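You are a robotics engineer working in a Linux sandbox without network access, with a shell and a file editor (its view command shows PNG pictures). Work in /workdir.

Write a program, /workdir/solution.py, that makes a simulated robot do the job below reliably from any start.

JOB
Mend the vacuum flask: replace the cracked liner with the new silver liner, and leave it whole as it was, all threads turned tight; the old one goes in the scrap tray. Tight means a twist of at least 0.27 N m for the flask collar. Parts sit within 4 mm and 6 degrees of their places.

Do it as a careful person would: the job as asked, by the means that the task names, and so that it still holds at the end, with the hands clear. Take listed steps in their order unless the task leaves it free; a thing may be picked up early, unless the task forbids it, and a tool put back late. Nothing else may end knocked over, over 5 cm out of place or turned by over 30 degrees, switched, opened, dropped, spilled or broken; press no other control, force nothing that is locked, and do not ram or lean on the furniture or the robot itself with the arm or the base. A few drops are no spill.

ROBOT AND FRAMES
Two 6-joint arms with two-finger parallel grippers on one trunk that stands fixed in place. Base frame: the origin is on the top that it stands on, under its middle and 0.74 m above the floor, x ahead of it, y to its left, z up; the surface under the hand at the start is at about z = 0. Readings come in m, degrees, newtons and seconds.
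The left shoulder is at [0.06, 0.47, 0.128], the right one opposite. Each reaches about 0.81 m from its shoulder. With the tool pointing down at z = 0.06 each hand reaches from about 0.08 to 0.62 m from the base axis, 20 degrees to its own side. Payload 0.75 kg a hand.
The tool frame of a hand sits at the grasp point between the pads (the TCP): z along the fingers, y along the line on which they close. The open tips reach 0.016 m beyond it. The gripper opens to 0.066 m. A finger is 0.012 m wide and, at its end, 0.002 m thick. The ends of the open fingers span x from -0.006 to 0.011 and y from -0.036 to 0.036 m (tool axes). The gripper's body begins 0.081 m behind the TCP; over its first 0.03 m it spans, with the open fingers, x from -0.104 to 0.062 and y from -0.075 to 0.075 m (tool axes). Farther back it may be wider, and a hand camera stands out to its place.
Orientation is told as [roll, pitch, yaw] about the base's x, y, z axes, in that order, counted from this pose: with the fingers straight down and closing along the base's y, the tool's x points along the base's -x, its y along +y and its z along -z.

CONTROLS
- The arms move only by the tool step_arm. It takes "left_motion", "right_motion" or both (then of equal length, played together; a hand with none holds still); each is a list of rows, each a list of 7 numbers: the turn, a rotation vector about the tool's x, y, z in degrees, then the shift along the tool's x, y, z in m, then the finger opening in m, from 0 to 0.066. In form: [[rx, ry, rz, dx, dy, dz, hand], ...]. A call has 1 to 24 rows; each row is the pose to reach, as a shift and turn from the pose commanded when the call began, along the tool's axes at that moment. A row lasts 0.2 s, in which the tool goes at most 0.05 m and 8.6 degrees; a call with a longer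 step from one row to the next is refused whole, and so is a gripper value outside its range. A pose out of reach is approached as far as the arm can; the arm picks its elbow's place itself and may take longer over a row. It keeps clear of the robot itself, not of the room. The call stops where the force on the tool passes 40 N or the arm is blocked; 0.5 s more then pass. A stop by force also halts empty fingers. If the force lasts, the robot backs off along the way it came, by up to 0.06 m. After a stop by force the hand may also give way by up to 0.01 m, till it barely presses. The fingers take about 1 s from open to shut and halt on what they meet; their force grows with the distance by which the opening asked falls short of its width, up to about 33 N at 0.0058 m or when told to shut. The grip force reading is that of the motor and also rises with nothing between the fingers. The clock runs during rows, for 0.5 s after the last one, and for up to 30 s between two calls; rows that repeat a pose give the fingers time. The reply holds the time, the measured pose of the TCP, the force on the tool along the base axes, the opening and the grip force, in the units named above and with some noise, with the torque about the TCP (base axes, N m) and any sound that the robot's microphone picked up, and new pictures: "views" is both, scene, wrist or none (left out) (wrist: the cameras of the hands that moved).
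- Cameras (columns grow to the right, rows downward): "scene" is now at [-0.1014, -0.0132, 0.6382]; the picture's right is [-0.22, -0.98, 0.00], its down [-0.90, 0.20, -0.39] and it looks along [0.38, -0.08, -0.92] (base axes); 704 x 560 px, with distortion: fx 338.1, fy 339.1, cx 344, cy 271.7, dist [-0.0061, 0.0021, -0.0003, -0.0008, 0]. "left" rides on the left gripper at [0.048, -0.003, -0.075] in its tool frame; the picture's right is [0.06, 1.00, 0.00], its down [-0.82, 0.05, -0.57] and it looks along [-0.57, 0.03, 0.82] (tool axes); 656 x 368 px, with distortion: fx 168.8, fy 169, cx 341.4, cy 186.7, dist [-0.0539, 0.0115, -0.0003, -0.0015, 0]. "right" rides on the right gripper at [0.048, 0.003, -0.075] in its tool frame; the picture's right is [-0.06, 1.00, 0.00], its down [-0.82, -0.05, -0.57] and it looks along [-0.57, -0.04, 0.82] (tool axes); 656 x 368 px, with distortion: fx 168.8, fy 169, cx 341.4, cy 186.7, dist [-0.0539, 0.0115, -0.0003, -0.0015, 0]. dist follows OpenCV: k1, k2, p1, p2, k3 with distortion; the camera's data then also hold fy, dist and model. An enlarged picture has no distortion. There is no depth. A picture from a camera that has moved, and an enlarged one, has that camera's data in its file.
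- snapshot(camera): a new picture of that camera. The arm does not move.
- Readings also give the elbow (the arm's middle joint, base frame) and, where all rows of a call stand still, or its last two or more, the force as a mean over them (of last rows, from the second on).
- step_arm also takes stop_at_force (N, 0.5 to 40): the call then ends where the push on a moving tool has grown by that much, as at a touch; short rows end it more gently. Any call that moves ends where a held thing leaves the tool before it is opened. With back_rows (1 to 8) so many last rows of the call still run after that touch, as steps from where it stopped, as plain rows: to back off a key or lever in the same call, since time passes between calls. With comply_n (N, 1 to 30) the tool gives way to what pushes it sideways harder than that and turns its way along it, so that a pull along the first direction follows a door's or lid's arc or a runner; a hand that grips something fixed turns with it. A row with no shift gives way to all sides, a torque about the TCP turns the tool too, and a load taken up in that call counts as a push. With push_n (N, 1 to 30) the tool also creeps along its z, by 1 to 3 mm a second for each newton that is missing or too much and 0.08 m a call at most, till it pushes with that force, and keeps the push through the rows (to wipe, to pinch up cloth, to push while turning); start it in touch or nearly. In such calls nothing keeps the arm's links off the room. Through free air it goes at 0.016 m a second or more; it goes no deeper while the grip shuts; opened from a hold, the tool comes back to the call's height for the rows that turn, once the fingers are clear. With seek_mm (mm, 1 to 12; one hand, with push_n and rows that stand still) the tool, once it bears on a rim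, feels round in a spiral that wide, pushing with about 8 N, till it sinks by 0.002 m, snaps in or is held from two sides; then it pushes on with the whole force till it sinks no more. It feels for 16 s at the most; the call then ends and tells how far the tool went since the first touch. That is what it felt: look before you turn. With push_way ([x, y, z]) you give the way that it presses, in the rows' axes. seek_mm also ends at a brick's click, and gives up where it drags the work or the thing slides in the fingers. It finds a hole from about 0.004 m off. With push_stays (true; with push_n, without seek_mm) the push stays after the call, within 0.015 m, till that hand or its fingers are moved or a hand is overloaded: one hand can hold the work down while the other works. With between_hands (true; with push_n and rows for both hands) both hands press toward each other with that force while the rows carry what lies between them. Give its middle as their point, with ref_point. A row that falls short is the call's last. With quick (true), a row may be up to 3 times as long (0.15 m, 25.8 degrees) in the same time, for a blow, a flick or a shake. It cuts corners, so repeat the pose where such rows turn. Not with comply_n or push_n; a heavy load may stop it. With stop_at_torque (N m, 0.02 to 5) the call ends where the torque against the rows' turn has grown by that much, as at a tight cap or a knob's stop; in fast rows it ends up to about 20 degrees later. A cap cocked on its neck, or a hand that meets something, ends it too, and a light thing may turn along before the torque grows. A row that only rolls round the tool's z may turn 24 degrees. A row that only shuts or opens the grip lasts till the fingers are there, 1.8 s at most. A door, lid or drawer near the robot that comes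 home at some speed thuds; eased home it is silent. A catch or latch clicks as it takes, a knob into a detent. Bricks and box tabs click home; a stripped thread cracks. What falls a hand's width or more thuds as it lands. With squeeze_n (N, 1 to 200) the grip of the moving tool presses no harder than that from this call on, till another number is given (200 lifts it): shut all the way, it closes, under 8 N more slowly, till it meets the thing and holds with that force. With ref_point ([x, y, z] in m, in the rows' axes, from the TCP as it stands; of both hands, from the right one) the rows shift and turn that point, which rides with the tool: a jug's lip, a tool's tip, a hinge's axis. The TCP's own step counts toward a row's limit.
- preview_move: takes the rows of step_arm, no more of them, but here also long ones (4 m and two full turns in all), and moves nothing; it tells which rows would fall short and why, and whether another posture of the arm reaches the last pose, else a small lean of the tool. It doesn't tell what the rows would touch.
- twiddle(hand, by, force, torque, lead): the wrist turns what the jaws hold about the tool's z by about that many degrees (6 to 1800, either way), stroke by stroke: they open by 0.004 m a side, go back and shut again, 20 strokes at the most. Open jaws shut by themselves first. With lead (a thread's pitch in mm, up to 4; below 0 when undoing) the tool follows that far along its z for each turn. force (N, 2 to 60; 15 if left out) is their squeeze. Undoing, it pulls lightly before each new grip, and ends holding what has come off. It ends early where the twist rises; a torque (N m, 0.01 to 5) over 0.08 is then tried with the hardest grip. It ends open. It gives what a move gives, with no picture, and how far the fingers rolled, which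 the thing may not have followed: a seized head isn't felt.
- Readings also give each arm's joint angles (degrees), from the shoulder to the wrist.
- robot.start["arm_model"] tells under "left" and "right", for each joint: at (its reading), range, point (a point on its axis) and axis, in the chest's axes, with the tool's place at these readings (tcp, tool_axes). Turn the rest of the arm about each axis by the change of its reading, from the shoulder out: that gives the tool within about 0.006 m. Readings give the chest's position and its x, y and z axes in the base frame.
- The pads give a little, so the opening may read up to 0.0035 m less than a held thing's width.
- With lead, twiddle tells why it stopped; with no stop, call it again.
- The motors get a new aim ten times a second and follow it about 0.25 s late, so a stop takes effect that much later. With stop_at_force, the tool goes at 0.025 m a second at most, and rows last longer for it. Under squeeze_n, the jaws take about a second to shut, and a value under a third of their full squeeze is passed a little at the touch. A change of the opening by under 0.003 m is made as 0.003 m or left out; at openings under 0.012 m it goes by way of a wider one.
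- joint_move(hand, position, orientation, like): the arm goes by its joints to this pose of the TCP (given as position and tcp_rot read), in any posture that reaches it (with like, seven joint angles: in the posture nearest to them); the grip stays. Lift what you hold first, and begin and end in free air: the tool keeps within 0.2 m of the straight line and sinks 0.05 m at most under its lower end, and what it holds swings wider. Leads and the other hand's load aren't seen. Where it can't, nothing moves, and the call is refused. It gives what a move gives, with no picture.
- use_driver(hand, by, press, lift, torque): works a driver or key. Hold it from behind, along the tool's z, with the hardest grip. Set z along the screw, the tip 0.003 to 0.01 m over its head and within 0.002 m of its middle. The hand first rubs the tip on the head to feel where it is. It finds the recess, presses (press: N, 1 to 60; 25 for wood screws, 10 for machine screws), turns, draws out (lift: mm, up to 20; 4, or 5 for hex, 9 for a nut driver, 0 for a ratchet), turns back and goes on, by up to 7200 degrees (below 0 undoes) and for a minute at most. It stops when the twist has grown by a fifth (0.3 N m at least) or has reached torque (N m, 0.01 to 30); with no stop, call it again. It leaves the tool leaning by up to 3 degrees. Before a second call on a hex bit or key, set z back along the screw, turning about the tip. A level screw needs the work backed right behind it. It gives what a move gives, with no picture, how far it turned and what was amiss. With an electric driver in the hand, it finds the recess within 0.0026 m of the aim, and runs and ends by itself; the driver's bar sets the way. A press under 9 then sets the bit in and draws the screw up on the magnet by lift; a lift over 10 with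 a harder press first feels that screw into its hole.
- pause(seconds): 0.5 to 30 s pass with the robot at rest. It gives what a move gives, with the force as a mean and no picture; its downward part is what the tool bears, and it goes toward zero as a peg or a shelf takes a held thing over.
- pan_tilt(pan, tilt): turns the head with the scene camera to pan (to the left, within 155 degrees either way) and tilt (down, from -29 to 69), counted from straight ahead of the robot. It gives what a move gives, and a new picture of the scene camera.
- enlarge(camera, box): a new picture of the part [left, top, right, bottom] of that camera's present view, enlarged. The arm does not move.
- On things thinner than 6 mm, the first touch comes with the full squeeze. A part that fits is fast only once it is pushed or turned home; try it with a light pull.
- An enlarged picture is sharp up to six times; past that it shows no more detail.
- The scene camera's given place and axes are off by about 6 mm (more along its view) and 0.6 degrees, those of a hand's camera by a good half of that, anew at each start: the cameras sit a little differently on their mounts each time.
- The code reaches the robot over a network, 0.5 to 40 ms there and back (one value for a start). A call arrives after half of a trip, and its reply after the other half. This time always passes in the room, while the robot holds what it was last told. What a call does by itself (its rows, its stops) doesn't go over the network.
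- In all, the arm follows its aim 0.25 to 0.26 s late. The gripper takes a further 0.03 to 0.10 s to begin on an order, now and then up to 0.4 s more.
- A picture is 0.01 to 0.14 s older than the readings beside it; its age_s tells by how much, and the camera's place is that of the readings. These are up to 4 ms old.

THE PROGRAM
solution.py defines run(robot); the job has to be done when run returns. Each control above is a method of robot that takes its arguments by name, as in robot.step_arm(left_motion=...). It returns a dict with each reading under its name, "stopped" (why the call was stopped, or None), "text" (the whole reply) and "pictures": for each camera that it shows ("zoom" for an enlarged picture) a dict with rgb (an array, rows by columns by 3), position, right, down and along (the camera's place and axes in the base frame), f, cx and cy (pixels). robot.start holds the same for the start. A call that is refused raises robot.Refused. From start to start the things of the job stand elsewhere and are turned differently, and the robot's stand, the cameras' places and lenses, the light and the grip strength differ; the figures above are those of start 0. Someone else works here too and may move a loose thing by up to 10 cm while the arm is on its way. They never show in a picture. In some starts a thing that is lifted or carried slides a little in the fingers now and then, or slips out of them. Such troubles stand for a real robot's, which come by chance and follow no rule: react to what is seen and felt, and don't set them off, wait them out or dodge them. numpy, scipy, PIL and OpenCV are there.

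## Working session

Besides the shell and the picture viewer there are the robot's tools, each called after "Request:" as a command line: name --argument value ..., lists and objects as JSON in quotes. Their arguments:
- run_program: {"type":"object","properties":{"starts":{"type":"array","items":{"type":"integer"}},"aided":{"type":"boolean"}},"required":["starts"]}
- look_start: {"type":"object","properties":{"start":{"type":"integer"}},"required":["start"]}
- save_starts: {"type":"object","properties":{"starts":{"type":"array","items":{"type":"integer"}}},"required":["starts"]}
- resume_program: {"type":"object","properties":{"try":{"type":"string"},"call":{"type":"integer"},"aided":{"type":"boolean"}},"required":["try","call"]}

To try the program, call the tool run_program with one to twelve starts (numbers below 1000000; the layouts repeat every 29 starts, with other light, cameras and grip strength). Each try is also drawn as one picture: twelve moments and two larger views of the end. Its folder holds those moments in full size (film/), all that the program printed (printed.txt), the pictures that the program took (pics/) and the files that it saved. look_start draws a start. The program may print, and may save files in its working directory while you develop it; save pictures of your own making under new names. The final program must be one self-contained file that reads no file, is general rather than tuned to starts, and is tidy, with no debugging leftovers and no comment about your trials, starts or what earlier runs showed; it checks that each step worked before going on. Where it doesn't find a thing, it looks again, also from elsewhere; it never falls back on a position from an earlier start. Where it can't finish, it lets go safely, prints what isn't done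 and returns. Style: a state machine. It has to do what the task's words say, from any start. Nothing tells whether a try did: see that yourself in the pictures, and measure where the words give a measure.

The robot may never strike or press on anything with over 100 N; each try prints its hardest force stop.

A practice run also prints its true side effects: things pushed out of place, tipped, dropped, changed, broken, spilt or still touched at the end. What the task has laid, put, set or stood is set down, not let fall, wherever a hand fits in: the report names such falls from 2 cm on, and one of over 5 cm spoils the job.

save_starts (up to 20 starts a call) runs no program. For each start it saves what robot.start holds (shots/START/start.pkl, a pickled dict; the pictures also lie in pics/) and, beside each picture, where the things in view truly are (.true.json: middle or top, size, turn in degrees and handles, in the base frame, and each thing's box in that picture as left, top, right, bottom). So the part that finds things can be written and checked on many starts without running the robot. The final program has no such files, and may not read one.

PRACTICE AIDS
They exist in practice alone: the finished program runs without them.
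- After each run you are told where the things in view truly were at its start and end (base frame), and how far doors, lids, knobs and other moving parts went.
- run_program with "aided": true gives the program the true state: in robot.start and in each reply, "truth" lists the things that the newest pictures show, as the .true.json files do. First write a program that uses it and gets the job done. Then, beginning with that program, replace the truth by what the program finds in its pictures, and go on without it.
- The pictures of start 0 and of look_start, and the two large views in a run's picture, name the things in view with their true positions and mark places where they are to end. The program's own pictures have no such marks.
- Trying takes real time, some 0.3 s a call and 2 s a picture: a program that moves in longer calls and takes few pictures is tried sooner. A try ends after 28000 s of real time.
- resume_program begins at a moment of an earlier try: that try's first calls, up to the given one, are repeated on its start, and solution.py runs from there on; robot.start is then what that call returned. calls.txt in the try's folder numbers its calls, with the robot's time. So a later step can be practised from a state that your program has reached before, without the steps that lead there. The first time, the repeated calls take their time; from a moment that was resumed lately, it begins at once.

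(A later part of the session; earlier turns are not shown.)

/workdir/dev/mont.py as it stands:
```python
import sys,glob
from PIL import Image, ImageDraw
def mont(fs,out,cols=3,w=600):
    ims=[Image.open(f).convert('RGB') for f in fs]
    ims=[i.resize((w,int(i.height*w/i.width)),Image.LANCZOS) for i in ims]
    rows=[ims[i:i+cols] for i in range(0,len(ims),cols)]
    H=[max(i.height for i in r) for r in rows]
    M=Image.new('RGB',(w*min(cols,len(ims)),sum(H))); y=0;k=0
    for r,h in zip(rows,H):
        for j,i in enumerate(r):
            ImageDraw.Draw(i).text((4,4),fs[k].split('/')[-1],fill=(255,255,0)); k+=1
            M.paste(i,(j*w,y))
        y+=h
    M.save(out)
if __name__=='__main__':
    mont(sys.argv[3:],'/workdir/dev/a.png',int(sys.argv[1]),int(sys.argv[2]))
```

View /workdir/runs/052_start29/film.png

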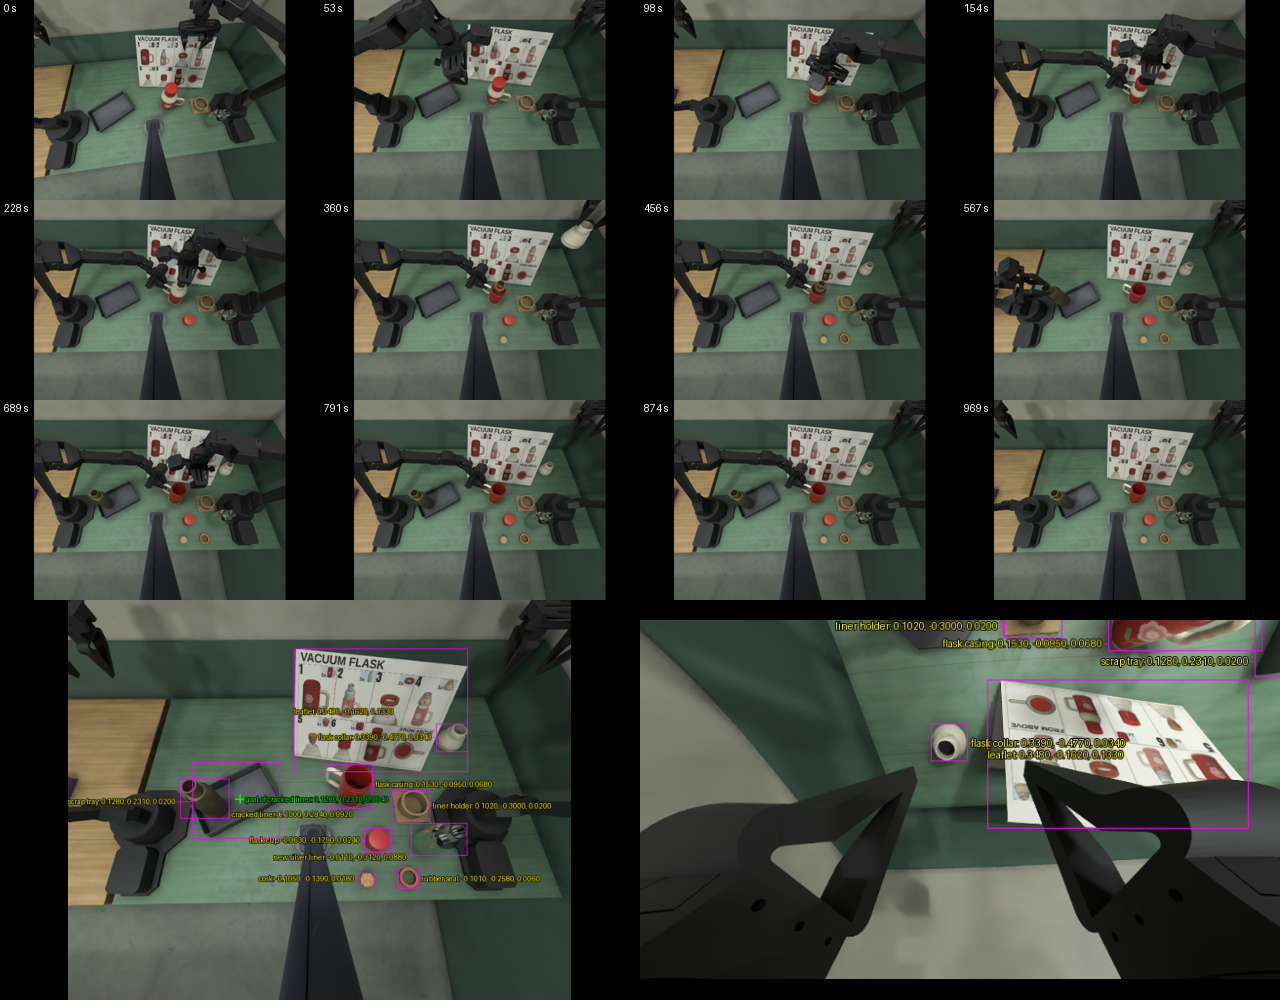

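```bash
cd /workdir; for r in 30 39; do n=$(grep -n "TROUBLE" runs/052_start$r/log.txt | head -1 | cut -d: -f1); sed -n "$((n-42)),$((n+60))p" runs/052_start$r/log.txt | grep -v "^\S* \S*   [LR] [145]r" | cut -c1-150; echo; done
```

```text
[471 t=773]  > feel short 10.1 off [-0.2 -0.9 10.1]
[472 t=775]   R 7r p=[ 465.  -357.5   25.5] q=[14.2 22.3 99.5  3.3 59.4 -6.6] F=[-0.8, -0.1, -5.2] Mz=0.0 gap=22.1/0   
[474 t=778]  > slide n=3 within=0.7 off [ 0.1 -0.6 -0.2] sag [0.04, -1.32, -0.16] play [0.2, 1.03, 0.27, 0.18, 0.21, 0.08]
[476 t=781]   R 6r p=[ 464.  -359.8   37.7] q=[13.9 21.4 98.3  3.3 62.2 -6.3] F=[-0.8, -0.3, -4.9] Mz=0.01 gap=7.2/23   
[477 t=781]   fit#70 orange top=[ 462.2 -339.7   27.6] d=[ 2.6 -1.3  0.3] ax=[-0.4 -0.6] sup=0.81 sc=0.67
[477 t=781]  > check_hold seal touch@[ 2.1 22.4  7.8] tilt [ 0.7 -0.6]
[478 t=785]   R 15r p=[ 366.4 -274.7  271.3] q=[ 30.9   2.4  78.9   3.1 100.3  -3. ] F=[6.7, 4.0, 3.7] Mz=0.04 gap=7.2/22   
[479 t=789]   R 14r p=[ 159.5 -151.   231.6] q=[71.  -3.3 93.3  2.8 92.3  5.3] F=[3.6, 7.4, 2.8] Mz=0.02 gap=7.2/23   
[480 t=789]   fit#71 orange top=[ 146.4 -138.7  220.9] d=[ 0.4 -0.1 -0.1] ax=[-0.5 -0.1] sup=0.84 sc=0.62
[480 t=789]  > check_hold seal touch@[ 2.  22.   7.9] tilt [ 0.8 -0.3]
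[487 t=799]  > slide n=7 within=0.7 off [0.6 0.3 0.2] sag [-0.03, -1.19, -0.21] play [0.12, 1.16, 0.38, 0.09, 0.17, 0.27]
[491 t=804]  > feel short 1.3 off [ 0.4 -0.2  1.3]
[491 t=804]  > lower short -0.7 target [ 146.  -139.1  180.7]
[492 t=804]   fit#72 orange top=[ 146.2 -139.   192.3] d=[-0.2  0.3  0.3] ax=[-0.1  0.1] sup=0.67 sc=0.53
[492 t=804]  > check_hold seal touch@[ 1.8 22.3  7.5] tilt [ 0.8 -0.4]
[497 t=811]  > feel short 1.3 off [-0.2 -0.3 -1.3]
[498 t=812] == FASTEN inside=['new liner', 'seal']
[501 t=815]   fit#73 orange top=[ 144.7 -138.9  163.8] d=[-3.3  0.5 -2. ] ax=[-0.2 -0.3] sup=0.30 sc=0.37
[501 t=815]   fit#74 orange top=[ 146.8 -141.6  177.6] d=[-1.2 -2.2 -5.2] ax=[ 7.1 -4.5] sup=0.33 sc=0.32
[501 t=815]   fit#75 orange top=[ 147.5 -145.   195.7] d=[-0.5 -5.6 -4.2] ax=[ 1.7 -6.2] sup=0.14 sc=0.18
[501 t=815] !! TROUBLE the seal is not on the liner's neck
[501 t=815] == RECOVER inside=['new liner']
[505 t=822]   R 7r p=[ 161.8 -152.   262.6] q=[70.8 -2.2 86.2  2.5 99.6  5. ] F=[-2.1, -6.3, -5.3] Mz=-0.01 gap=66.0/0   
[506 t=822] == SURVEY inside=['new liner']
[507 t=825]   R 11r p=[ 273.7 -412.8  340.7] q=[ 12.2 -21.1  89.4   3.4 113.2   6.2] F=[4.9, 1.6, 3.6] Mz=0.09 gap=66.0/0   
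[508 t=828]   R 11r p=[ 143.9 -186.1  256.8] q=[ 71.3 -10.6  96.3   3.4  96.2   6.3] F=[0.9, -0.5, 3.3] Mz=0.04 gap=66.0/0   
[509 t=828]   fit#76 orange top=[ 145.4 -138.6  163.9] d=[-2.6  0.9 -1.9] ax=[-0.2 -0.1] sup=0.41 sc=0.42
[509 t=828]   fit#77 orange top=[ 145.1 -139.3  166.2] d=[ -2.9   0.2 -16.6] ax=[-0.5 -1.2] sup=0.49 sc=0.37
[509 t=828]   fit#78 orange top=[ 143.5 -146.9  189.7] d=[ -4.5  -7.5 -10.1] ax=[-3.6 -2.7] sup=0.18 sc=0.19
[510 t=832]   R 11r p=[ 273.5 -413.7  340.2] q=[ 11.8 -21.1  89.6   3.6 113.3   5.9] F=[0.7, 1.1, -4.6] Mz=-0.05 gap=66.0/0   
[512 t=833]   fit#79 tarnish top=[ 97.4 252.8 180.3] d=[  2.7 -12.5   0.9] ax=[-0.3 -0.2] sup=0.79 sc=0.75
[512 t=833]  > find_part cracked liner True [ 94.6 265.2   3.4]
[513 t=833]   fit#80 orange top=[ 218.2 -186.9   13. ] d=[8.2 3.1 1. ] ax=[-0.  0.] sup=0.18 sc=0.22
[513 t=833]  > find_part seal False None
[516 t=842]   L 9r p=[175.3 -17.7 123.6] q=[ 67.   10.4 111.8  64.   27.9 -85.5] F=[2.7, -7.6, -2.4] Mz=0.21 gap=66.0/0   
[517 t=846]   L 19r p=[288.2 412.2 334.8] q=[ 14.1 -21.6  91.    0.1 107.9  15.1] F=[1.9, -0.8, -4.5] Mz=-0.06 gap=66.0/0   
[519 t=848]   fit#81 orange top=[ 222.1 -198.    10.4] d=[ 8.1  4.  -1.6] ax=[-0.1  0. ] sup=0.16 sc=0.20
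[520 t=848]   fit#82 orange top=[ 165.6 -191.9   10.5] d=[-4.4  2.1 -1.5] ax=[-0. -0.] sup=0.03 sc=0.04
[520 t=848]  > find_part seal False None
[522 t=852]   fit#83 orange top=[ 211.7 -180.1   13.5] d=[ 1.7 -2.1  1.5] ax=[-0.1 -0. ] sup=0.20 sc=0.24
[522 t=852]  > find_part seal False None
[523 t=858]   L 15r p=[ 54.4 131.3 325.4] q=[ 91.1   0.5  70.4  -0.3 111.1   2.4] F=[-0.1, 8.2, -6.0] Mz=-0.02 gap=66.0/0   
[524 t=858]  > find_part seal False None
[525 t=862]   L 10r p=[298.1 223.3 325.8] q=[ 46.2   0.9  70.   -0.4 110.5   2.2] F=[-5.7, 4.7, -5.6] Mz=0.0 gap=66.0/0   
[526 t=862]  > find_part seal False None
[527 t=866]   L 10r p=[399.  464.2 324.6] q=[  1.1   0.5  70.7  -0.3 110.9   2.3] F=[3.9, -0.1, -0.5] Mz=-0.01 gap=66.0/0   
[528 t=866]  > find_part seal False None
[529 t=869]   L 6r p=[291.4 412.8 338.6] q=[ 14.1 -21.1  89.9  -0.3 108.   15.3] F=[4.9, -0.9, 6.0] Mz=0.01 gap=66.0/0   
[530 t=871]   R 6r p=[ 384.6 -464.6  328.1] q=[ -1.    0.9  69.8   3.5 115.8  -6.5] F=[-5.7, 1.0, -5.3] Mz=0.02 gap=66.0/0   
[531 t=871]  > find_part seal False None
[532 t=875]   R 10r p=[ 288.3 -237.6  328.6] q=[ 43.6   1.4  69.1   3.5 116.5  -7. ] F=[-4.2, -5.7, -7.1] Mz=-0.05 gap=66.0/0   
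[534 t=875]   fit#84 orange top=[ 66.2 -59.1  18.9] d=[-11.8   2.9   6.9] ax=[ 0.1 -0.1] sup=0.23 sc=0.22
[535 t=875]   fit#85 orange top=[  82.8 -107.8   13.3] d=[-15.2   6.2   1.3] ax=[ 0.1 -0.1] sup=0.10 sc=0.09
[535 t=875]  > find_part seal False None
[536 t=880]   R 10r p=[  55.8 -147.3  327.7] q=[ 88.8   0.4  70.4   3.4 115.7  -6.6] F=[0.6, 0.1, -2.4] Mz=0.03 gap=66.0/0   
[538 t=880]   fit#86 orange top=[ 195.8 -111.4   13.8] d=[-2.2  2.6  1.8] ax=[-0.  0.] sup=0.20 sc=0.22
[538 t=880]  > find_part seal False None
[539 t=886]   R 15r p=[ 274.1 -412.2  340.8] q=[ 12.1 -20.9  89.3   3.7 113.3   6.1] F=[5.6, 1.1, 5.7] Mz=0.02 gap=66.0/0   
[539 t=886] !! TROUBLE the seal is nowhere to be seen
[539 t=886] == RECOVER inside=['new liner']
[543 t=891]   L 7r p=[289.  412.8 383.5] q=[ 14.2 -17.7  77.5  -0.3 117.   15.3] F=[-5.1, 1.7, -7.7] Mz=-0.02 gap=66.0/0   
[548 t=897]   R 7r p=[ 273.7 -413.9  385.1] q=[ 11.9 -17.5  77.    3.7 121.7   6.3] F=[-4.9, -0.3, -8.3] Mz=-0.02 gap=66.0/0   
[549 t=898] == SURVEY inside=['new liner']
[552 t=904]   R 11r p=[ 144.3 -184.5  255.5] q=[ 71.3 -10.2  96.2   3.5  96.1   5.8] F=[0.8, 0.7, 3.6] Mz=0.02 gap=66.0/0   
[553 t=904]   fit#87 orange top=[ 145.6 -138.5  164. ] d=[-2.4  1.  -1.8] ax=[-0.2 -0.2] sup=0.39 sc=0.48

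[415 t=696]  > feel short 9.6 off [0.  0.1 9.6]
[416 t=698]   R 6r p=[  14.1 -202.    21.1] q=[ 99.4  -1.4 135.4   0.7  45.  -22.6] F=[-0.1, -0.7, -4.9] Mz=0.0 gap=22.3/0   
[418 t=700]  > slide n=3 within=0.7 off [ 0.3 -0.4 -0.9] sag [-0.01, -1.01, -0.28] play [0.2, 1.23, 0.29, 0.06, 0.08, 0.06]
[420 t=704]   R 6r p=[  13.1 -204.5   35.4] q=[ 99.8  -3.8 134.7   0.4  48.2 -22. ] F=[-0.8, -0.7, -5.6] Mz=-0.01 gap=6.1/14   
[421 t=704]   fit#67 orange top=[  -2.1 -217.7   26.1] d=[0.2 0.7 0.2] ax=[-0.2 -0.2] sup=0.80 sc=0.73
[421 t=704]  > check_hold seal touch@[ 1.4 22.1  6.5] tilt [ 0.1 -0.1]
[422 t=710]   R 23r p=[138.9 -67.6 226.2] q=[ 78.6   9.8  77.8   0.5  92.2 -28.2] F=[-1.5, -1.1, 1.6] Mz=0.0 gap=6.1/14   
[424 t=712]   fit#68 orange top=[118.6 -76.1 221.8] d=[-0.1 -0.4  0.2] ax=[-0.4  0. ] sup=0.83 sc=0.62
[424 t=712]  > check_hold seal touch@[ 1.8 22.4  6.3] tilt [-0.3  0.1]
[427 t=716]  > slide n=3 within=0.7 off [-0.3  0.3 -0.5] sag [0.16, -1.18, -0.39] play [0.16, 1.14, 0.26, 0.06, 0.15, 0.06]
[432 t=724]  > feel short 0.2 off [0.6 1.9 0.2]
[432 t=724]  > lower short -1.8 target [119.2 -76.4 180.8]
[433 t=724]   fit#69 orange top=[121.  -73.1 194.8] d=[1.1 1.3 3.9] ax=[8.2 8.4] sup=0.87 sc=0.57
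[433 t=724]  > check_hold seal touch@[ 0.4 20.4  2.5] tilt [ -6.8 -10.4]
[438 t=731]   R 6r p=[139.5 -64.  226.3] q=[ 78.7   9.2  78.6   0.5  90.1 -28.1] F=[1.2, 5.0, -0.3] Mz=0.03 gap=21.8/0   
[438 t=731]  > feel short -2.2 off [-0.4  0.6  2.2]
[439 t=732] == FASTEN inside=['new liner', 'seal']
[442 t=734]   fit#70 orange top=[121.1 -73.2 179.6] d=[ 1.3  5.2 13. ] ax=[-0.4 -1.9] sup=0.42 sc=0.44
[442 t=734]   fit#71 orange top=[122.3 -73.9 179.2] d=[ 2.6  4.5 -4.5] ax=[ 5.9 -6.8] sup=0.49 sc=0.51
[442 t=734]   fit#72 orange top=[124.5 -75.1 194.8] d=[ 4.8  3.2 -5.8] ax=[ 3.8 -4.3] sup=0.42 sc=0.48
[442 t=734] !! TROUBLE the seal is not on the liner's neck
[442 t=734] == RECOVER inside=['new liner']
[446 t=740]   R 7r p=[139.2 -62.6 271.1] q=[ 78.7  10.5  68.3   0.6  99.1 -28.3] F=[-1.8, -8.7, -5.7] Mz=0.02 gap=66.0/0   
[447 t=741] == SURVEY inside=['new liner']
[448 t=745]   R 17r p=[ 282.5 -414.7  340.7] q=[ 13.4 -21.3  89.5   0.7 110.6  11.3] F=[5.2, 1.4, 5.1] Mz=-0.01 gap=66.0/0   
[449 t=749]   R 16r p=[ 148.  -106.6  257. ] q=[ 76.    2.7  81.2   0.8  95.7 -30.8] F=[-1.5, -6.6, -4.5] Mz=-0.01 gap=66.0/0   
[450 t=749]   fit#73 orange top=[120.8 -66.1 172.4] d=[ 1.1 12.3  5.8] ax=[1.1 1.1] sup=0.39 sc=0.37
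[450 t=749]   fit#74 orange top=[125.2 -72.2 191.3] d=[5.5 6.2 7.6] ax=[21.2 18.1] sup=0.93 sc=0.66
[450 t=749]   fit#75 orange top=[125.2 -72.2 191.3] d=[ 5.5  6.1 -9.3] ax=[21.1 18.1] sup=0.93 sc=0.60
[451 t=754]   R 16r p=[ 282.7 -415.   338.6] q=[ 13.3 -21.2  89.9   0.8 110.5  10.5] F=[5.6, 0.7, 5.1] Mz=0.02 gap=66.0/0   
[453 t=755]   fit#76 tarnish top=[258.1 225.  167.1] d=[  1.   -2.2 -14.2] ax=[-0.3  0.1] sup=0.54 sc=0.46
[454 t=755]   fit#77 tarnish top=[258.5 225.3 166.5] d=[ 4.5  3.3 -9.5] ax=[-0.3  0.1] sup=0.55 sc=0.48
[455 t=755]   fit#78 tarnish top=[ 246.8 -363.   184.3] d=[-7.2  7.   8.3] ax=[-0.3  0.8] sup=0.28 sc=0.29
[456 t=755]   fit#79 tarnish top=[ 103.8 -209.4  169.6] d=[ 1.8 -3.4 -6.4] ax=[-0.   0.1] sup=0.17 sc=0.14
[456 t=755]  > find_part cracked liner False [257.1 227.2   5.3]
[456 t=755] == FASTEN inside=['new liner', 'seal']
[459 t=762]   fit#80 orange top=[119.7 -78.4 166.6] d=[0. 0. 0.] ax=[0. 0.] sup=0.00 sc=0.00
[459 t=762]   fit#81 orange top=[119.7 -78.4 183.6] d=[0. 0. 0.] ax=[0. 0.] sup=0.00 sc=0.00
[459 t=762]   fit#82 orange top=[119.7 -78.4 200.6] d=[0. 0. 0.] ax=[0. 0.] sup=0.00 sc=0.00
[459 t=762] !! TROUBLE the seal is not on the liner's neck
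[459 t=762] == RECOVER inside=['new liner']
[463 t=768]   R 7r p=[ 280.9 -417.1  382.7] q=[ 12.7 -18.   77.9   0.9 119.1  10.6] F=[-4.7, -1.1, -8.2] Mz=0.02 gap=66.0/0   
[464 t=769] == SURVEY inside=['new liner']
[466 t=774]   R 16r p=[ 148.5 -104.8  255.8] q=[ 75.9   3.   81.1   0.9  95.3 -30.8] F=[-1.5, -4.8, -1.8] Mz=0.04 gap=66.0/0   
[467 t=774]   fit#83 orange top=[120.3 -65.4 169.5] d=[ 0.5 13.   2.9] ax=[0.3 0.1] sup=0.33 sc=0.38
[467 t=774]   fit#84 orange top=[125.7 -71.5 190.9] d=[5.9 6.9 7.3] ax=[21.9 18.4] sup=0.93 sc=0.68
[467 t=774]   fit#85 orange top=[123.9 -73.4 193.8] d=[ 4.1  5.  -6.8] ax=[ 0.8 -2.4] sup=0.32 sc=0.37
[468 t=780]   R 17r p=[ 279.9 -415.7  337.7] q=[ 13.2 -21.6  90.4   0.8 110.6  10.6] F=[3.9, 1.8, 1.5] Mz=0.05 gap=66.0/0   
[470 t=781]   fit#86 tarnish top=[258.2 225.1 166.9] d=[  1.1  -2.1 -14.4] ax=[-0.3  0.1] sup=0.53 sc=0.45
[471 t=781]   fit#87 tarnish top=[258.2 225.1 167. ] d=[ 4.2  3.1 -9. ] ax=[-0.3  0.1] sup=0.53 sc=0.46
[472 t=781]   fit#88 tarnish top=[ 246.9 -363.2  184.1] d=[-7.1  6.8  8.1] ax=[-0.7  0.6] sup=0.29 sc=0.30
[473 t=781]   fit#89 tarnish top=[ 101.9 -204.2  177.8] d=[-0.1  1.8  1.8] ax=[-0.1  0.2] sup=0.17 sc=0.14
[473 t=781]  > find_part cracked liner False [257.1 227.2   5.3]
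[473 t=781] == FASTEN inside=['new liner', 'seal']
[476 t=788]   fit#90 orange top=[119.7 -78.4 166.6] d=[0. 0. 0.] ax=[0. 0.] sup=0.00 sc=0.00
[476 t=788]   fit#91 orange top=[119.7 -78.4 183.6] d=[0. 0. 0.] ax=[0. 0.] sup=0.00 sc=0.00
[476 t=788]   fit#92 orange top=[119.7 -78.4 200.6] d=[0. 0. 0.] ax=[0. 0.] sup=0.00 sc=0.00
[476 t=788] !! TROUBLE the seal is not on the liner's neck
[476 t=788] == RECOVER inside=['new liner']
[480 t=793]   R 7r p=[ 279.  -417.1  384.1] q=[ 12.9 -18.   77.6   0.9 119.7  10.5] F=[-4.6, -1.6, -7.4] Mz=0.06 gap=66.0/0   
[481 t=794] == SURVEY inside=['new liner']
[483 t=800]   R 16r p=[ 147.4 -102.6  255.6] q=[ 76.2   3.4  80.6   0.8  95.4 -30.8] F=[-0.9, -3.1, -0.9] Mz=-0.03 gap=66.0/0   
[484 t=800]   fit#93 orange top=[120.9 -67.  172.1] d=[ 1.2 11.4  5.5] ax=[ 0.3 -0.1] sup=0.31 sc=0.38
```

```bash
cd /workdir; python3 dev/mont.py 3 420 runs/052_start30/fit072.jpg runs/052_start30/fit073.jpg runs/052_start30/fit076.jpg runs/052_start39/fit069.jpg runs/052_start39/fit071.jpg runs/052_start39/fit074.jpg runs/052_start29/fit061.jpg runs/052_start29/fit063.jpg runs/052_start29/fit066.jpg
```

```text
(no output)
```

View /workdir/dev/a.png

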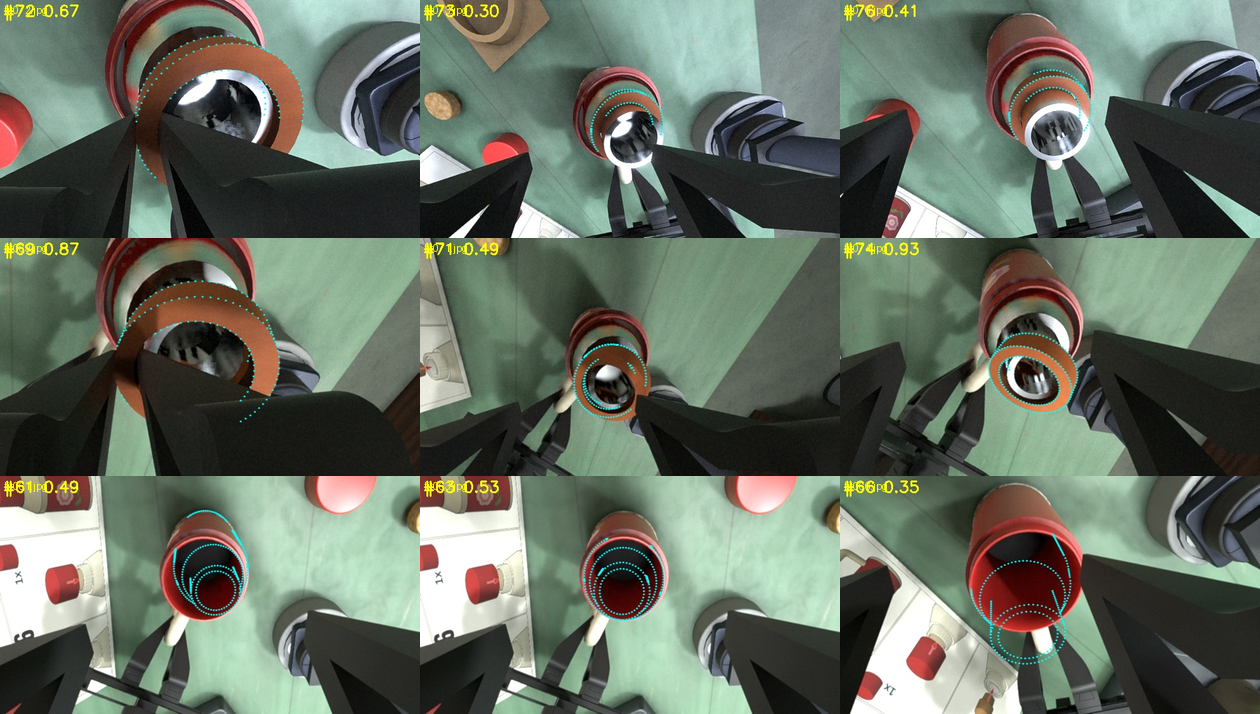

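```bash
cd /workdir; cat src/20_vision.py
```

```text
# --------------------------------------------------------------------------------------
# Pictures and the outlines of round parts
# --------------------------------------------------------------------------------------

# Ranges of log(red / green) and of log(blue / green), and the least brightness.
COLOURS = {
    "red": ((0.42, 4.0), (-0.38, 0.40), 22),
    "cream": ((-0.12, 0.20), (-0.36, 0.0), 50),
    "cork": ((0.12, 0.42), (-0.65, -0.25), 28),
    "orange": ((0.42, 1.0), (-0.90, -0.36), 28),
    "tarnish": ((-0.08, 0.55), (-0.60, -0.12), 20),
}


def chroma(rgb):
    logs = np.log(rgb + 4.0)
    return np.stack([logs[..., 0] - logs[..., 1], logs[..., 2] - logs[..., 1]], -1)


class View:
    """A picture together with the camera that took it."""

    def __init__(self, picture):
        self.rgb = np.asarray(picture["rgb"], np.float32)
        self.height, self.width = self.rgb.shape[:2]
        self.origin = np.asarray(picture["position"], float)
        u, _, vt = np.linalg.svd(np.array([picture[k] for k in ("right", "down", "along")], float))
        self.axes = u @ vt
        self.f = np.array([picture["f"], picture.get("fy", picture["f"])], float)
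        self.centre = np.array([picture["cx"], picture["cy"]], float)
        self.dist = np.asarray(picture.get("dist", np.zeros(5)), float)
        self.cast = np.zeros(2)
        self.grain = 1.3
        self.hidden = np.zeros((self.height, self.width), np.float32)
        self._made = {}

    def carried_to(self, position, axes):
        """The same picture with its camera's place counted from the frame that has this pose."""
        view = copy(self)
        view.origin, view.axes = position + axes @ self.origin, self.axes @ axes.T
        return view

    def seen_from(self, position, axes):
        """The same picture with its camera's place given in the frame that has this pose."""
        return self.carried_to(-position @ axes, axes.T)

    def depth(self, points):
        return (np.asarray(points) - self.origin) @ self.axes[2]

    def project(self, points):
        c = (np.asarray(points) - self.origin) @ self.axes.T
        z = np.maximum(c[..., 2], 1e-3)
        x, y = c[..., 0] / z, c[..., 1] / z
        k1, k2, p1, p2, k3 = self.dist
        r2 = np.minimum(x * x + y * y, 9.0)
        radial = 1 + r2 * (k1 + r2 * (k2 + r2 * k3))
        xd = x * radial + 2 * p1 * x * y + p2 * (r2 + 2 * x * x)
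        yd = y * radial + p1 * (r2 + 2 * y * y) + 2 * p2 * x * y
        return np.stack([xd, yd], -1) * self.f + self.centre

    def rays(self, pixels):
        pixels = np.asarray(pixels, float)
        flat = ((pixels - self.centre) / self.f).reshape(-1, 1, 2)
        flat = cv2.undistortPoints(flat, np.eye(3), self.dist).reshape(pixels.shape)
        return unit(np.concatenate([flat, np.ones(flat.shape[:-1] + (1,))], -1) @ self.axes)

    def on_level(self, pixels, z):
        """Where the pixels' rays meet the level plane at height z."""
        rays = self.rays(pixels)
        return self.origin + rays * ((z - self.origin[2]) / np.minimum(rays[..., 2:], -1e-3))

    def shows(self, pixels, margin=0.0):
        u, v = pixels[..., 0], pixels[..., 1]
        inside = (u >= margin) & (v >= margin) & (u <= self.width - 1 - margin) & (v <= self.height - 1 - margin)
        return inside & (sample(self.hidden, pixels) < 0.5)

    def hide(self, points):
        """Leave out the part of the picture that a convex body with these corners covers."""
        pixels = np.clip(self.project(points), -5000, 5000).astype(np.int32)
        cv2.fillConvexPoly(self.hidden, cv2.convexHull(pixels), 1.0)

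    def _once(self, key, make):
        if key not in self._made:
            self._made[key] = make()
        return self._made[key]

    def blurred(self, sigma):
        sigma = round(float(sigma), 1)
        return self._once(sigma, lambda: cv2.GaussianBlur(self.rgb, (0, 0), sigma))

    def sample(self, pixels, sigma=1.0):
        return sample(self.blurred(sigma), pixels)

    def colour_map(self, colour):
        return self._once(("colour", colour), lambda: self.likeness(self.blurred(1.0), colour).astype(np.float32))

    def edge_map(self, sigma):
        """Thin edges as (cos, sin) of twice their direction, spread sigma pixels wide; faint ones count too."""
        def thin_edges():
            rgb = self.blurred(self.grain)
            layers = np.dstack([np.log(rgb.mean(-1) + 10), 0.8 * chroma(rgb + 6)])
            down, right = np.gradient(layers, axis=(0, 1))
            doubled = np.sum((right + 1j * down) ** 2, -1)
            slope = np.sqrt(np.abs(doubled)).astype(np.float32)
            way = np.dstack([np.cos(np.angle(doubled) / 2), np.sin(np.angle(doubled) / 2)])
            here = np.dstack(np.meshgrid(np.arange(self.width), np.arange(self.height)))
            crest = (slope >= sample(slope, here + way)) & (slope > sample(slope, here - way)) & (self.hidden == 0)
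            doubled *= crest / (slope ** 2 + (2.5 * np.median(slope) + 0.002) ** 2)
            return np.dstack([doubled.real, doubled.imag]).astype(np.float32)

        return self._once(("edges", sigma), lambda: 2.5 * sigma * cv2.GaussianBlur(
            self._once("edges", thin_edges), (0, 0), sigma))

    def likeness(self, rgb, colour):
        """How well colours match a named one, from 0 to 1; the black gripper matches none."""
        if colour is None:
            return np.ones(rgb.shape[:-1])
        reds, blues, least = COLOURS[colour]
        c = chroma(rgb) - self.cast
        miss = np.hypot(c[..., 0] - np.clip(c[..., 0], *reds), c[..., 1] - np.clip(c[..., 1], *blues))
        return np.clip((rgb.max(-1) / least - 0.7) / 0.5, 0, 1) * np.exp(-(miss / 0.08) ** 2)


def sample(image, pixels):
    """Bilinear look-up of an array of pixel positions of any shape."""
    flat = np.asarray(pixels, np.float32).reshape(-1, 2)
    padded = np.resize(flat, (len(flat) // 1024 + 1, 1024, 2))
    values = cv2.remap(image, padded, None, cv2.INTER_LINEAR, borderMode=cv2.BORDER_REPLICATE)
    return values.reshape((-1,) + image.shape[2:])[:len(flat)].reshape(np.shape(pixels)[:-1] + image.shape[2:])


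class Shape:
    """A solid of revolution.

    Each piece is (colour, section), the section being a polygon of (radius, height) corners
    that runs anticlockwise.  A corner with a third number is an edge seen in pictures; the
    number is its weight where both of its faces show.  The sides of walls follow from the view.
    """
    CELL = 0.0004

    def __init__(self, *pieces):
        self.pieces = pieces
        self.corners = np.array([c[:2] for _, section in pieces for c in section])
        self.radius, self.top = self.corners.max(0)
        self.bottom = self.corners[:, 1].min()
        grid = np.zeros((int((self.top - self.bottom) / self.CELL) + 5, int(self.radius / self.CELL) + 5), np.uint8)
        for _, section in pieces:
            polygon = (np.array([c[:2] for c in section]) - [0, self.bottom]) / self.CELL + [0, 2]
            cv2.fillPoly(grid, [np.round(polygon * 16).astype(np.int32)], 1, shift=4)
        self.solid = cv2.erode(grid, np.ones((3, 3), np.uint8)) > 0

    def raised(self, height):
        return Shape(*[(colour, [(c[0], c[1] + height, *c[2:]) for c in section]) for colour, section in self.pieces])

    def underhang(self, axis):
        """How far the solid reaches below its foot when its axis points this way."""
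        return float(np.max(self.corners @ [norm(axis[:2]), -axis[2]]))

    def hides(self, points, eye):
        """Whether the solid lies between the points and the eye (all in its own frame)."""
        way = unit(eye - points)
        steps = np.concatenate([np.arange(0.001, 0.02, 0.0007), np.arange(0.02, 0.3, 0.0015)])
        trail = points[:, None] + way[:, None] * steps[:, None]
        col = np.round(np.hypot(trail[..., 0], trail[..., 1]) / self.CELL).astype(int)
        row = np.round((trail[..., 2] - self.bottom) / self.CELL).astype(int) + 2
        rows, cols = self.solid.shape
        return self.solid[np.clip(row, 0, rows - 1), np.minimum(col, cols - 1)].any(1)

    def outline(self, eye, spacing):
        """Visible edge points with their tangents, outward ways, weights and colours."""
        found = []
        for colour, section in self.pieces:
            for i, corner in enumerate(section):
                before, here, after = (np.array(section[(i + k) % len(section)][:2]) for k in (-1, 0, 1))
                if len(corner) > 2:
                    found.append((*self._rim(before, here, after, eye, spacing, corner[2]), colour))
                if after[1] - here[1] > 0.002 and min(here[0], after[0]) > 0:
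                    found.append((*self._sides(here, after, eye, spacing), colour))
        points, tangents, outward, weights = (np.concatenate([f[k] for f in found]) for k in range(4))
        colours = np.concatenate([[f[4]] * len(f[0]) for f in found])
        weights *= np.linalg.norm(np.cross(tangents, unit(eye - points)), axis=-1)
        keep = weights > 0
        keep[keep] = ~self.hides(points[keep] + outward[keep] * 0.0004, eye)
        return points[keep], tangents[keep], outward[keep], weights[keep], colours[keep]

    @staticmethod
    def _rim(before, here, after, eye, spacing, crease):
        a = np.linspace(0, 2 * np.pi, max(16, int(2 * np.pi * here[0] / spacing)), endpoint=False)
        radial = np.stack([np.cos(a), np.sin(a), 0 * a], -1)
        points = radial * here[0] + UP * here[1]
        normals = [radial * d[1] - UP * d[0] for d in (unit(here - before), unit(after - here))]
        facing = [np.sum(n * (eye - points), -1) > 0 for n in normals]
        weights = np.where(facing[0] & facing[1], crease, 1.0) * (facing[0] | facing[1])
        return points, np.cross(UP, radial), unit(normals[0] + normals[1]), weights

    @staticmethod
    def _sides(low, high, eye, spacing):
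        slope = unit(high - low)
        cosine = (low[0] + (eye[2] - low[1]) * slope[0] / slope[1]) / max(np.hypot(eye[0], eye[1]), 1e-6)
        count = max(1, int(norm(high - low) / spacing)) if abs(cosine) < 0.98 else 0
        a = np.arctan2(eye[1], eye[0]) + np.repeat([-1, 1], count) * np.arccos(np.clip(cosine, -1, 1))
        radial = np.stack([np.cos(a), np.sin(a), 0 * a], -1)
        along = low + (high - low) * (np.tile(np.arange(count), 2)[:, None] + 0.5) / max(count, 1)
        return (radial * along[:, :1] + UP * along[:, 1:], radial * slope[0] + UP * slope[1],
                radial * slope[1] - UP * slope[0], np.ones(len(a)))


def envelope(shape, pose, margin):
    """Points round a shape, margin away from it."""
    ring = heading(np.arange(0, 360, 45)) @ swing(UP, pose.axis).T * (shape.radius + margin)
    return np.concatenate([ring + pose.at(shape.bottom - margin / 2), ring + pose.at(shape.top + margin / 2)])


Outline = namedtuple("Outline", "points pixels normals weights colours")
Fit = namedtuple("Fit", "pose support score")
SEEN, GLIMPSED = 0.5, 0.33
BLURS = (14.0, 10.0, 7.0, 5.0, 3.5, 2.4, 1.6)


def outline_in(view, shape, pose, blockers=(), spacing=0.002, whole=False):
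    """A shape's outline in a view, less what other shapes hide and, unless whole, what is out of sight."""
    frame = swing(UP, pose.axis)
    points, tangents, outward, weights, colours = shape.outline((view.origin - pose.foot) @ frame, spacing)
    points, tangents, outward = points @ frame.T + pose.foot, tangents @ frame.T, outward @ frame.T
    pixels = view.project(points)
    along = unit(view.project(points + tangents * 1e-4) - pixels)
    normals = along[:, ::-1] * [1, -1]
    normals *= np.where(np.sum(normals * (view.project(points + outward * 1e-4) - pixels), -1) < 0, -1, 1)[:, None]
    keep = (whole | view.shows(pixels, 4)) & (view.depth(points) > 0.02)
    for other, place in blockers:
        frame = swing(UP, place.axis)
        keep &= ~other.hides((points - outward * 0.001 - place.foot) @ frame, (view.origin - place.foot) @ frame)
    return Outline(points[keep], pixels[keep], normals[keep], weights[keep], colours[keep])


def edge_strength(view, inner, outer, colours):
    """How much a step from the inner to the outer colour looks like a part's edge."""
    step = np.log(inner + 10.0) - np.log(outer + 10.0)
    grey = step.mean(-1)
    contrast = np.sqrt(grey ** 2 + 2.0 * np.sum((step - grey[..., None]) ** 2, -1))
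    strength = contrast / (contrast + 0.2)
    for colour in set(colours):
        rows = colours == colour
        strength[rows] *= view.likeness(inner[rows], colour)
    return strength


def agreement(view, line, pixels, sigma):
    """How well an outline, moved to these pixels (one set or many), lies on edges of its own colour."""
    nx, ny = line.normals.T
    along = np.sum(sample(view.edge_map(sigma), pixels) * np.stack([nx * nx - ny * ny, 2 * nx * ny], -1), -1)
    along = np.clip(along, -0.3, 1.0) * view.shows(pixels)
    for colour in set(line.colours) - {None}:
        rows = line.colours == colour
        along[..., rows] *= sample(view.colour_map(colour), pixels[..., rows, :] - line.normals[rows] * (sigma + 2))
    return along @ line.weights / line.weights.sum()


def outline_slopes(view, line, pivot, frame):
    """Pixels that each outline point moves outward per metre along the frame's axes and per radian about its x, y."""
    moves = [np.broadcast_to(d, line.points.shape) for d in frame.T]
    moves += [np.cross(d, line.points - pivot) for d in frame.T[:2]]
    return np.stack([np.sum((view.project(line.points + m * 1e-4) - line.pixels) * line.normals, -1) / 1e-4
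                     for m in moves], -1)


def moved(pose, pivot, frame, change):
    rotation = turn(np.degrees(frame[:, :2] @ change[3:]))
    return Pose(pivot + rotation @ (pose.foot - pivot) + frame @ change[:3], rotation @ pose.axis)


def peaks_of(scores, count):
    """Flat indices of the highest local maxima of an array."""
    tops = np.flatnonzero(scores == ndimage.maximum_filter(scores, 3, mode="nearest"))
    return tops[np.argsort(-scores.flat[tops])[:count]]


def likely_poses(view, shape, guess, reach, rise, blockers):
    """The best matches among shifts of the guess, and the blur in pixels at which they were judged."""
    line = outline_in(view, shape, guess, blockers, spacing=shape.radius / 7)
    if len(line.points) < 8:
        return [], 0
    middle = line.points.mean(0)
    depth = view.depth(middle)
    sigma = min(BLURS, key=lambda blur: abs(np.log(blur * depth / view.f[0] / max(reach / 20, 0.0008))))
    step = 1.3 * sigma * depth / view.f[0]
    sideways, deep = (np.arange(-np.round(span / size), np.round(span / size) + 1) * size
                      for span, size in ((reach, step), (rise, 0.7 * step * depth / shape.radius)))
    shifts = np.stack(np.meshgrid(sideways, sideways, deep), -1)
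    shifts = shifts @ swing(UP, unit(view.origin - middle)).T
    scores = np.array([agreement(view, line, view.project(line.points + row[..., None, :]), sigma) for row in shifts])
    return [Pose(guess.foot + shifts.reshape(-1, 3)[i], guess.axis) for i in peaks_of(scores, 10)], sigma


def home_in(view, shape, pose, guess, leeway, sigma, blockers):
    """Improve a pose by random trials against ever sharper edges; gives it with its score."""
    frame, dice, score = swing(UP, guess.axis), np.random.default_rng(0), 0.0
    for blur in [b for b in BLURS if b <= sigma * 1.5]:
        line = outline_in(view, shape, pose, blockers, spacing=shape.radius / 10)
        if len(line.points) < 12:
            return 0.0, pose
        pivot = line.points.mean(0)
        slopes = outline_slopes(view, line, pivot, frame) / blur
        root = np.linalg.cholesky(np.linalg.inv(slopes.T @ slopes / len(slopes) + np.diag(4 / leeway ** 2)))
        strayed, change = straying(pose, guess, pivot, frame), np.zeros(5)
        for size in (1.0, 0.7, 0.4):
            trials = change + size * np.vstack([np.zeros(5), dice.normal(size=(90, 5))]) @ root.T
            points = (line.points + (trials[:, :3] @ frame.T)[:, None]
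                      + np.cross((trials[:, 3:] @ frame.T[:2])[:, None], line.points - pivot))
            scores = (agreement(view, line, view.project(points), blur)
                      - 0.01 * np.sum(((strayed + trials) / leeway) ** 2, -1))
            change, score = trials[np.argmax(scores)], scores.max()
        pose = moved(pose, pivot, frame, change)
    return score, pose


def straying(pose, guess, pivot, frame):
    height = np.dot(pivot - pose.foot, pose.axis)
    return np.concatenate([(pose.at(height) - guess.at(height)) @ frame, np.cross(guess.axis, pose.axis) @ frame[:, :2]])


def find_edges(view, line, span, blur):
    """For each outline point, the offset along its normal to the best edge, and its strength."""
    offsets = np.arange(-np.ceil(span) - 1, np.ceil(span) + 1.25, 0.5)
    along = line.normals[:, ::-1] * [1, -1]

    def strip(shift):
        pixels = line.pixels[:, None] + line.normals[:, None] * (offsets + shift)[:, None]
        return sum(view.sample(pixels + along[:, None] * s * blur, blur * 0.7) for s in (-1.5, 0, 1.5)) / 3

    slope = np.linalg.norm(strip(-0.75) - strip(0.75), axis=-1)
    peaks = (slope[:, 1:-1] >= slope[:, :-2]) & (slope[:, 1:-1] > slope[:, 2:])
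    strength = edge_strength(view, strip(-2.2 * blur), strip(2.2 * blur), line.colours)[:, 1:-1]
    strength *= peaks * slope[:, 1:-1] / np.maximum(ndimage.maximum_filter1d(slope, int(8 * blur) | 1)[:, 1:-1], 1e-6)
    best = np.argmax(strength * np.exp(-0.5 * (offsets[1:-1] / span) ** 2), 1)
    rows = np.arange(len(best))
    left, mid, right = (slope[rows, best + k] for k in range(3))
    nudge = np.clip(0.5 * (left - right) / np.minimum(left - 2 * mid + right, -1e-6), -0.5, 0.5)
    return offsets[best + 1] + 0.5 * nudge, strength[rows, best]


def fit_shape(view, shape, guess, reach=0.01, lean=3.0, rise=0.01, blockers=()):
    """Fit a shape's pose to a picture.

    The guess may be off by reach sideways, by about lean degrees in tilt and by about rise
    along its axis.  support tells which share of the outline found an edge.
    """
    leeway = np.array([reach, reach, rise, np.radians(lean), np.radians(lean)])
    starts, sigma = likely_poses(view, shape, guess, np.hypot(reach, rise), 1.5 * rise, blockers)
    frame = swing(UP, guess.axis)

    def best_of(poses, blur):
        return max((home_in(view, shape, start, guess, leeway, blur, blockers) for start in poses),
                   key=lambda found: found[0], default=(0.0, guess))

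    score, pose = best_of(starts, sigma)
    tilts = [np.radians(lean) * heading(a)[:2] for a in range(0, 360, 60)] + [np.zeros(2)]
    score, pose = best_of([moved(pose, pose.at(shape.top), frame, np.r_[0, 0, 0, t]) for t in tilts], min(sigma, 3.5))
    for window in (0.0015, 0.001, 0.0007, 0.0007):
        line = outline_in(view, shape, pose, blockers, spacing=min(0.002, shape.radius / 14))
        if score <= 0 or len(line.points) < 12:
            return Fit(guess, 0.0, 0.0)
        pivot = line.points.mean(0)
        scale = view.f[0] / view.depth(pivot)
        span = max(window * scale, 1.5)
        offsets, strength = find_edges(view, line, span, max(1.0, 0.00022 * scale))
        slopes = outline_slopes(view, line, pivot, frame)
        prior, change = np.diag(1 / leeway ** 2), np.zeros(5)
        for limit in (1.5, 1.0, 0.7, 0.5):
            near = np.maximum(1 - ((offsets - slopes @ change) / max(limit * span, 1.5)) ** 2, 0) ** 2
            weights = line.weights * strength * near / max(0.0006 * scale, 1.0) ** 2
            change = np.linalg.solve(slopes.T @ (slopes * weights[:, None]) + prior,
                                     slopes.T @ (weights * offsets) - prior @ straying(pose, guess, pivot, frame))
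        pose = moved(pose, pivot, frame, change)
    return Fit(pose, float(np.sum(line.weights * (strength > 0.25) * (near > 0.2)) / line.weights.sum()), float(score))
```

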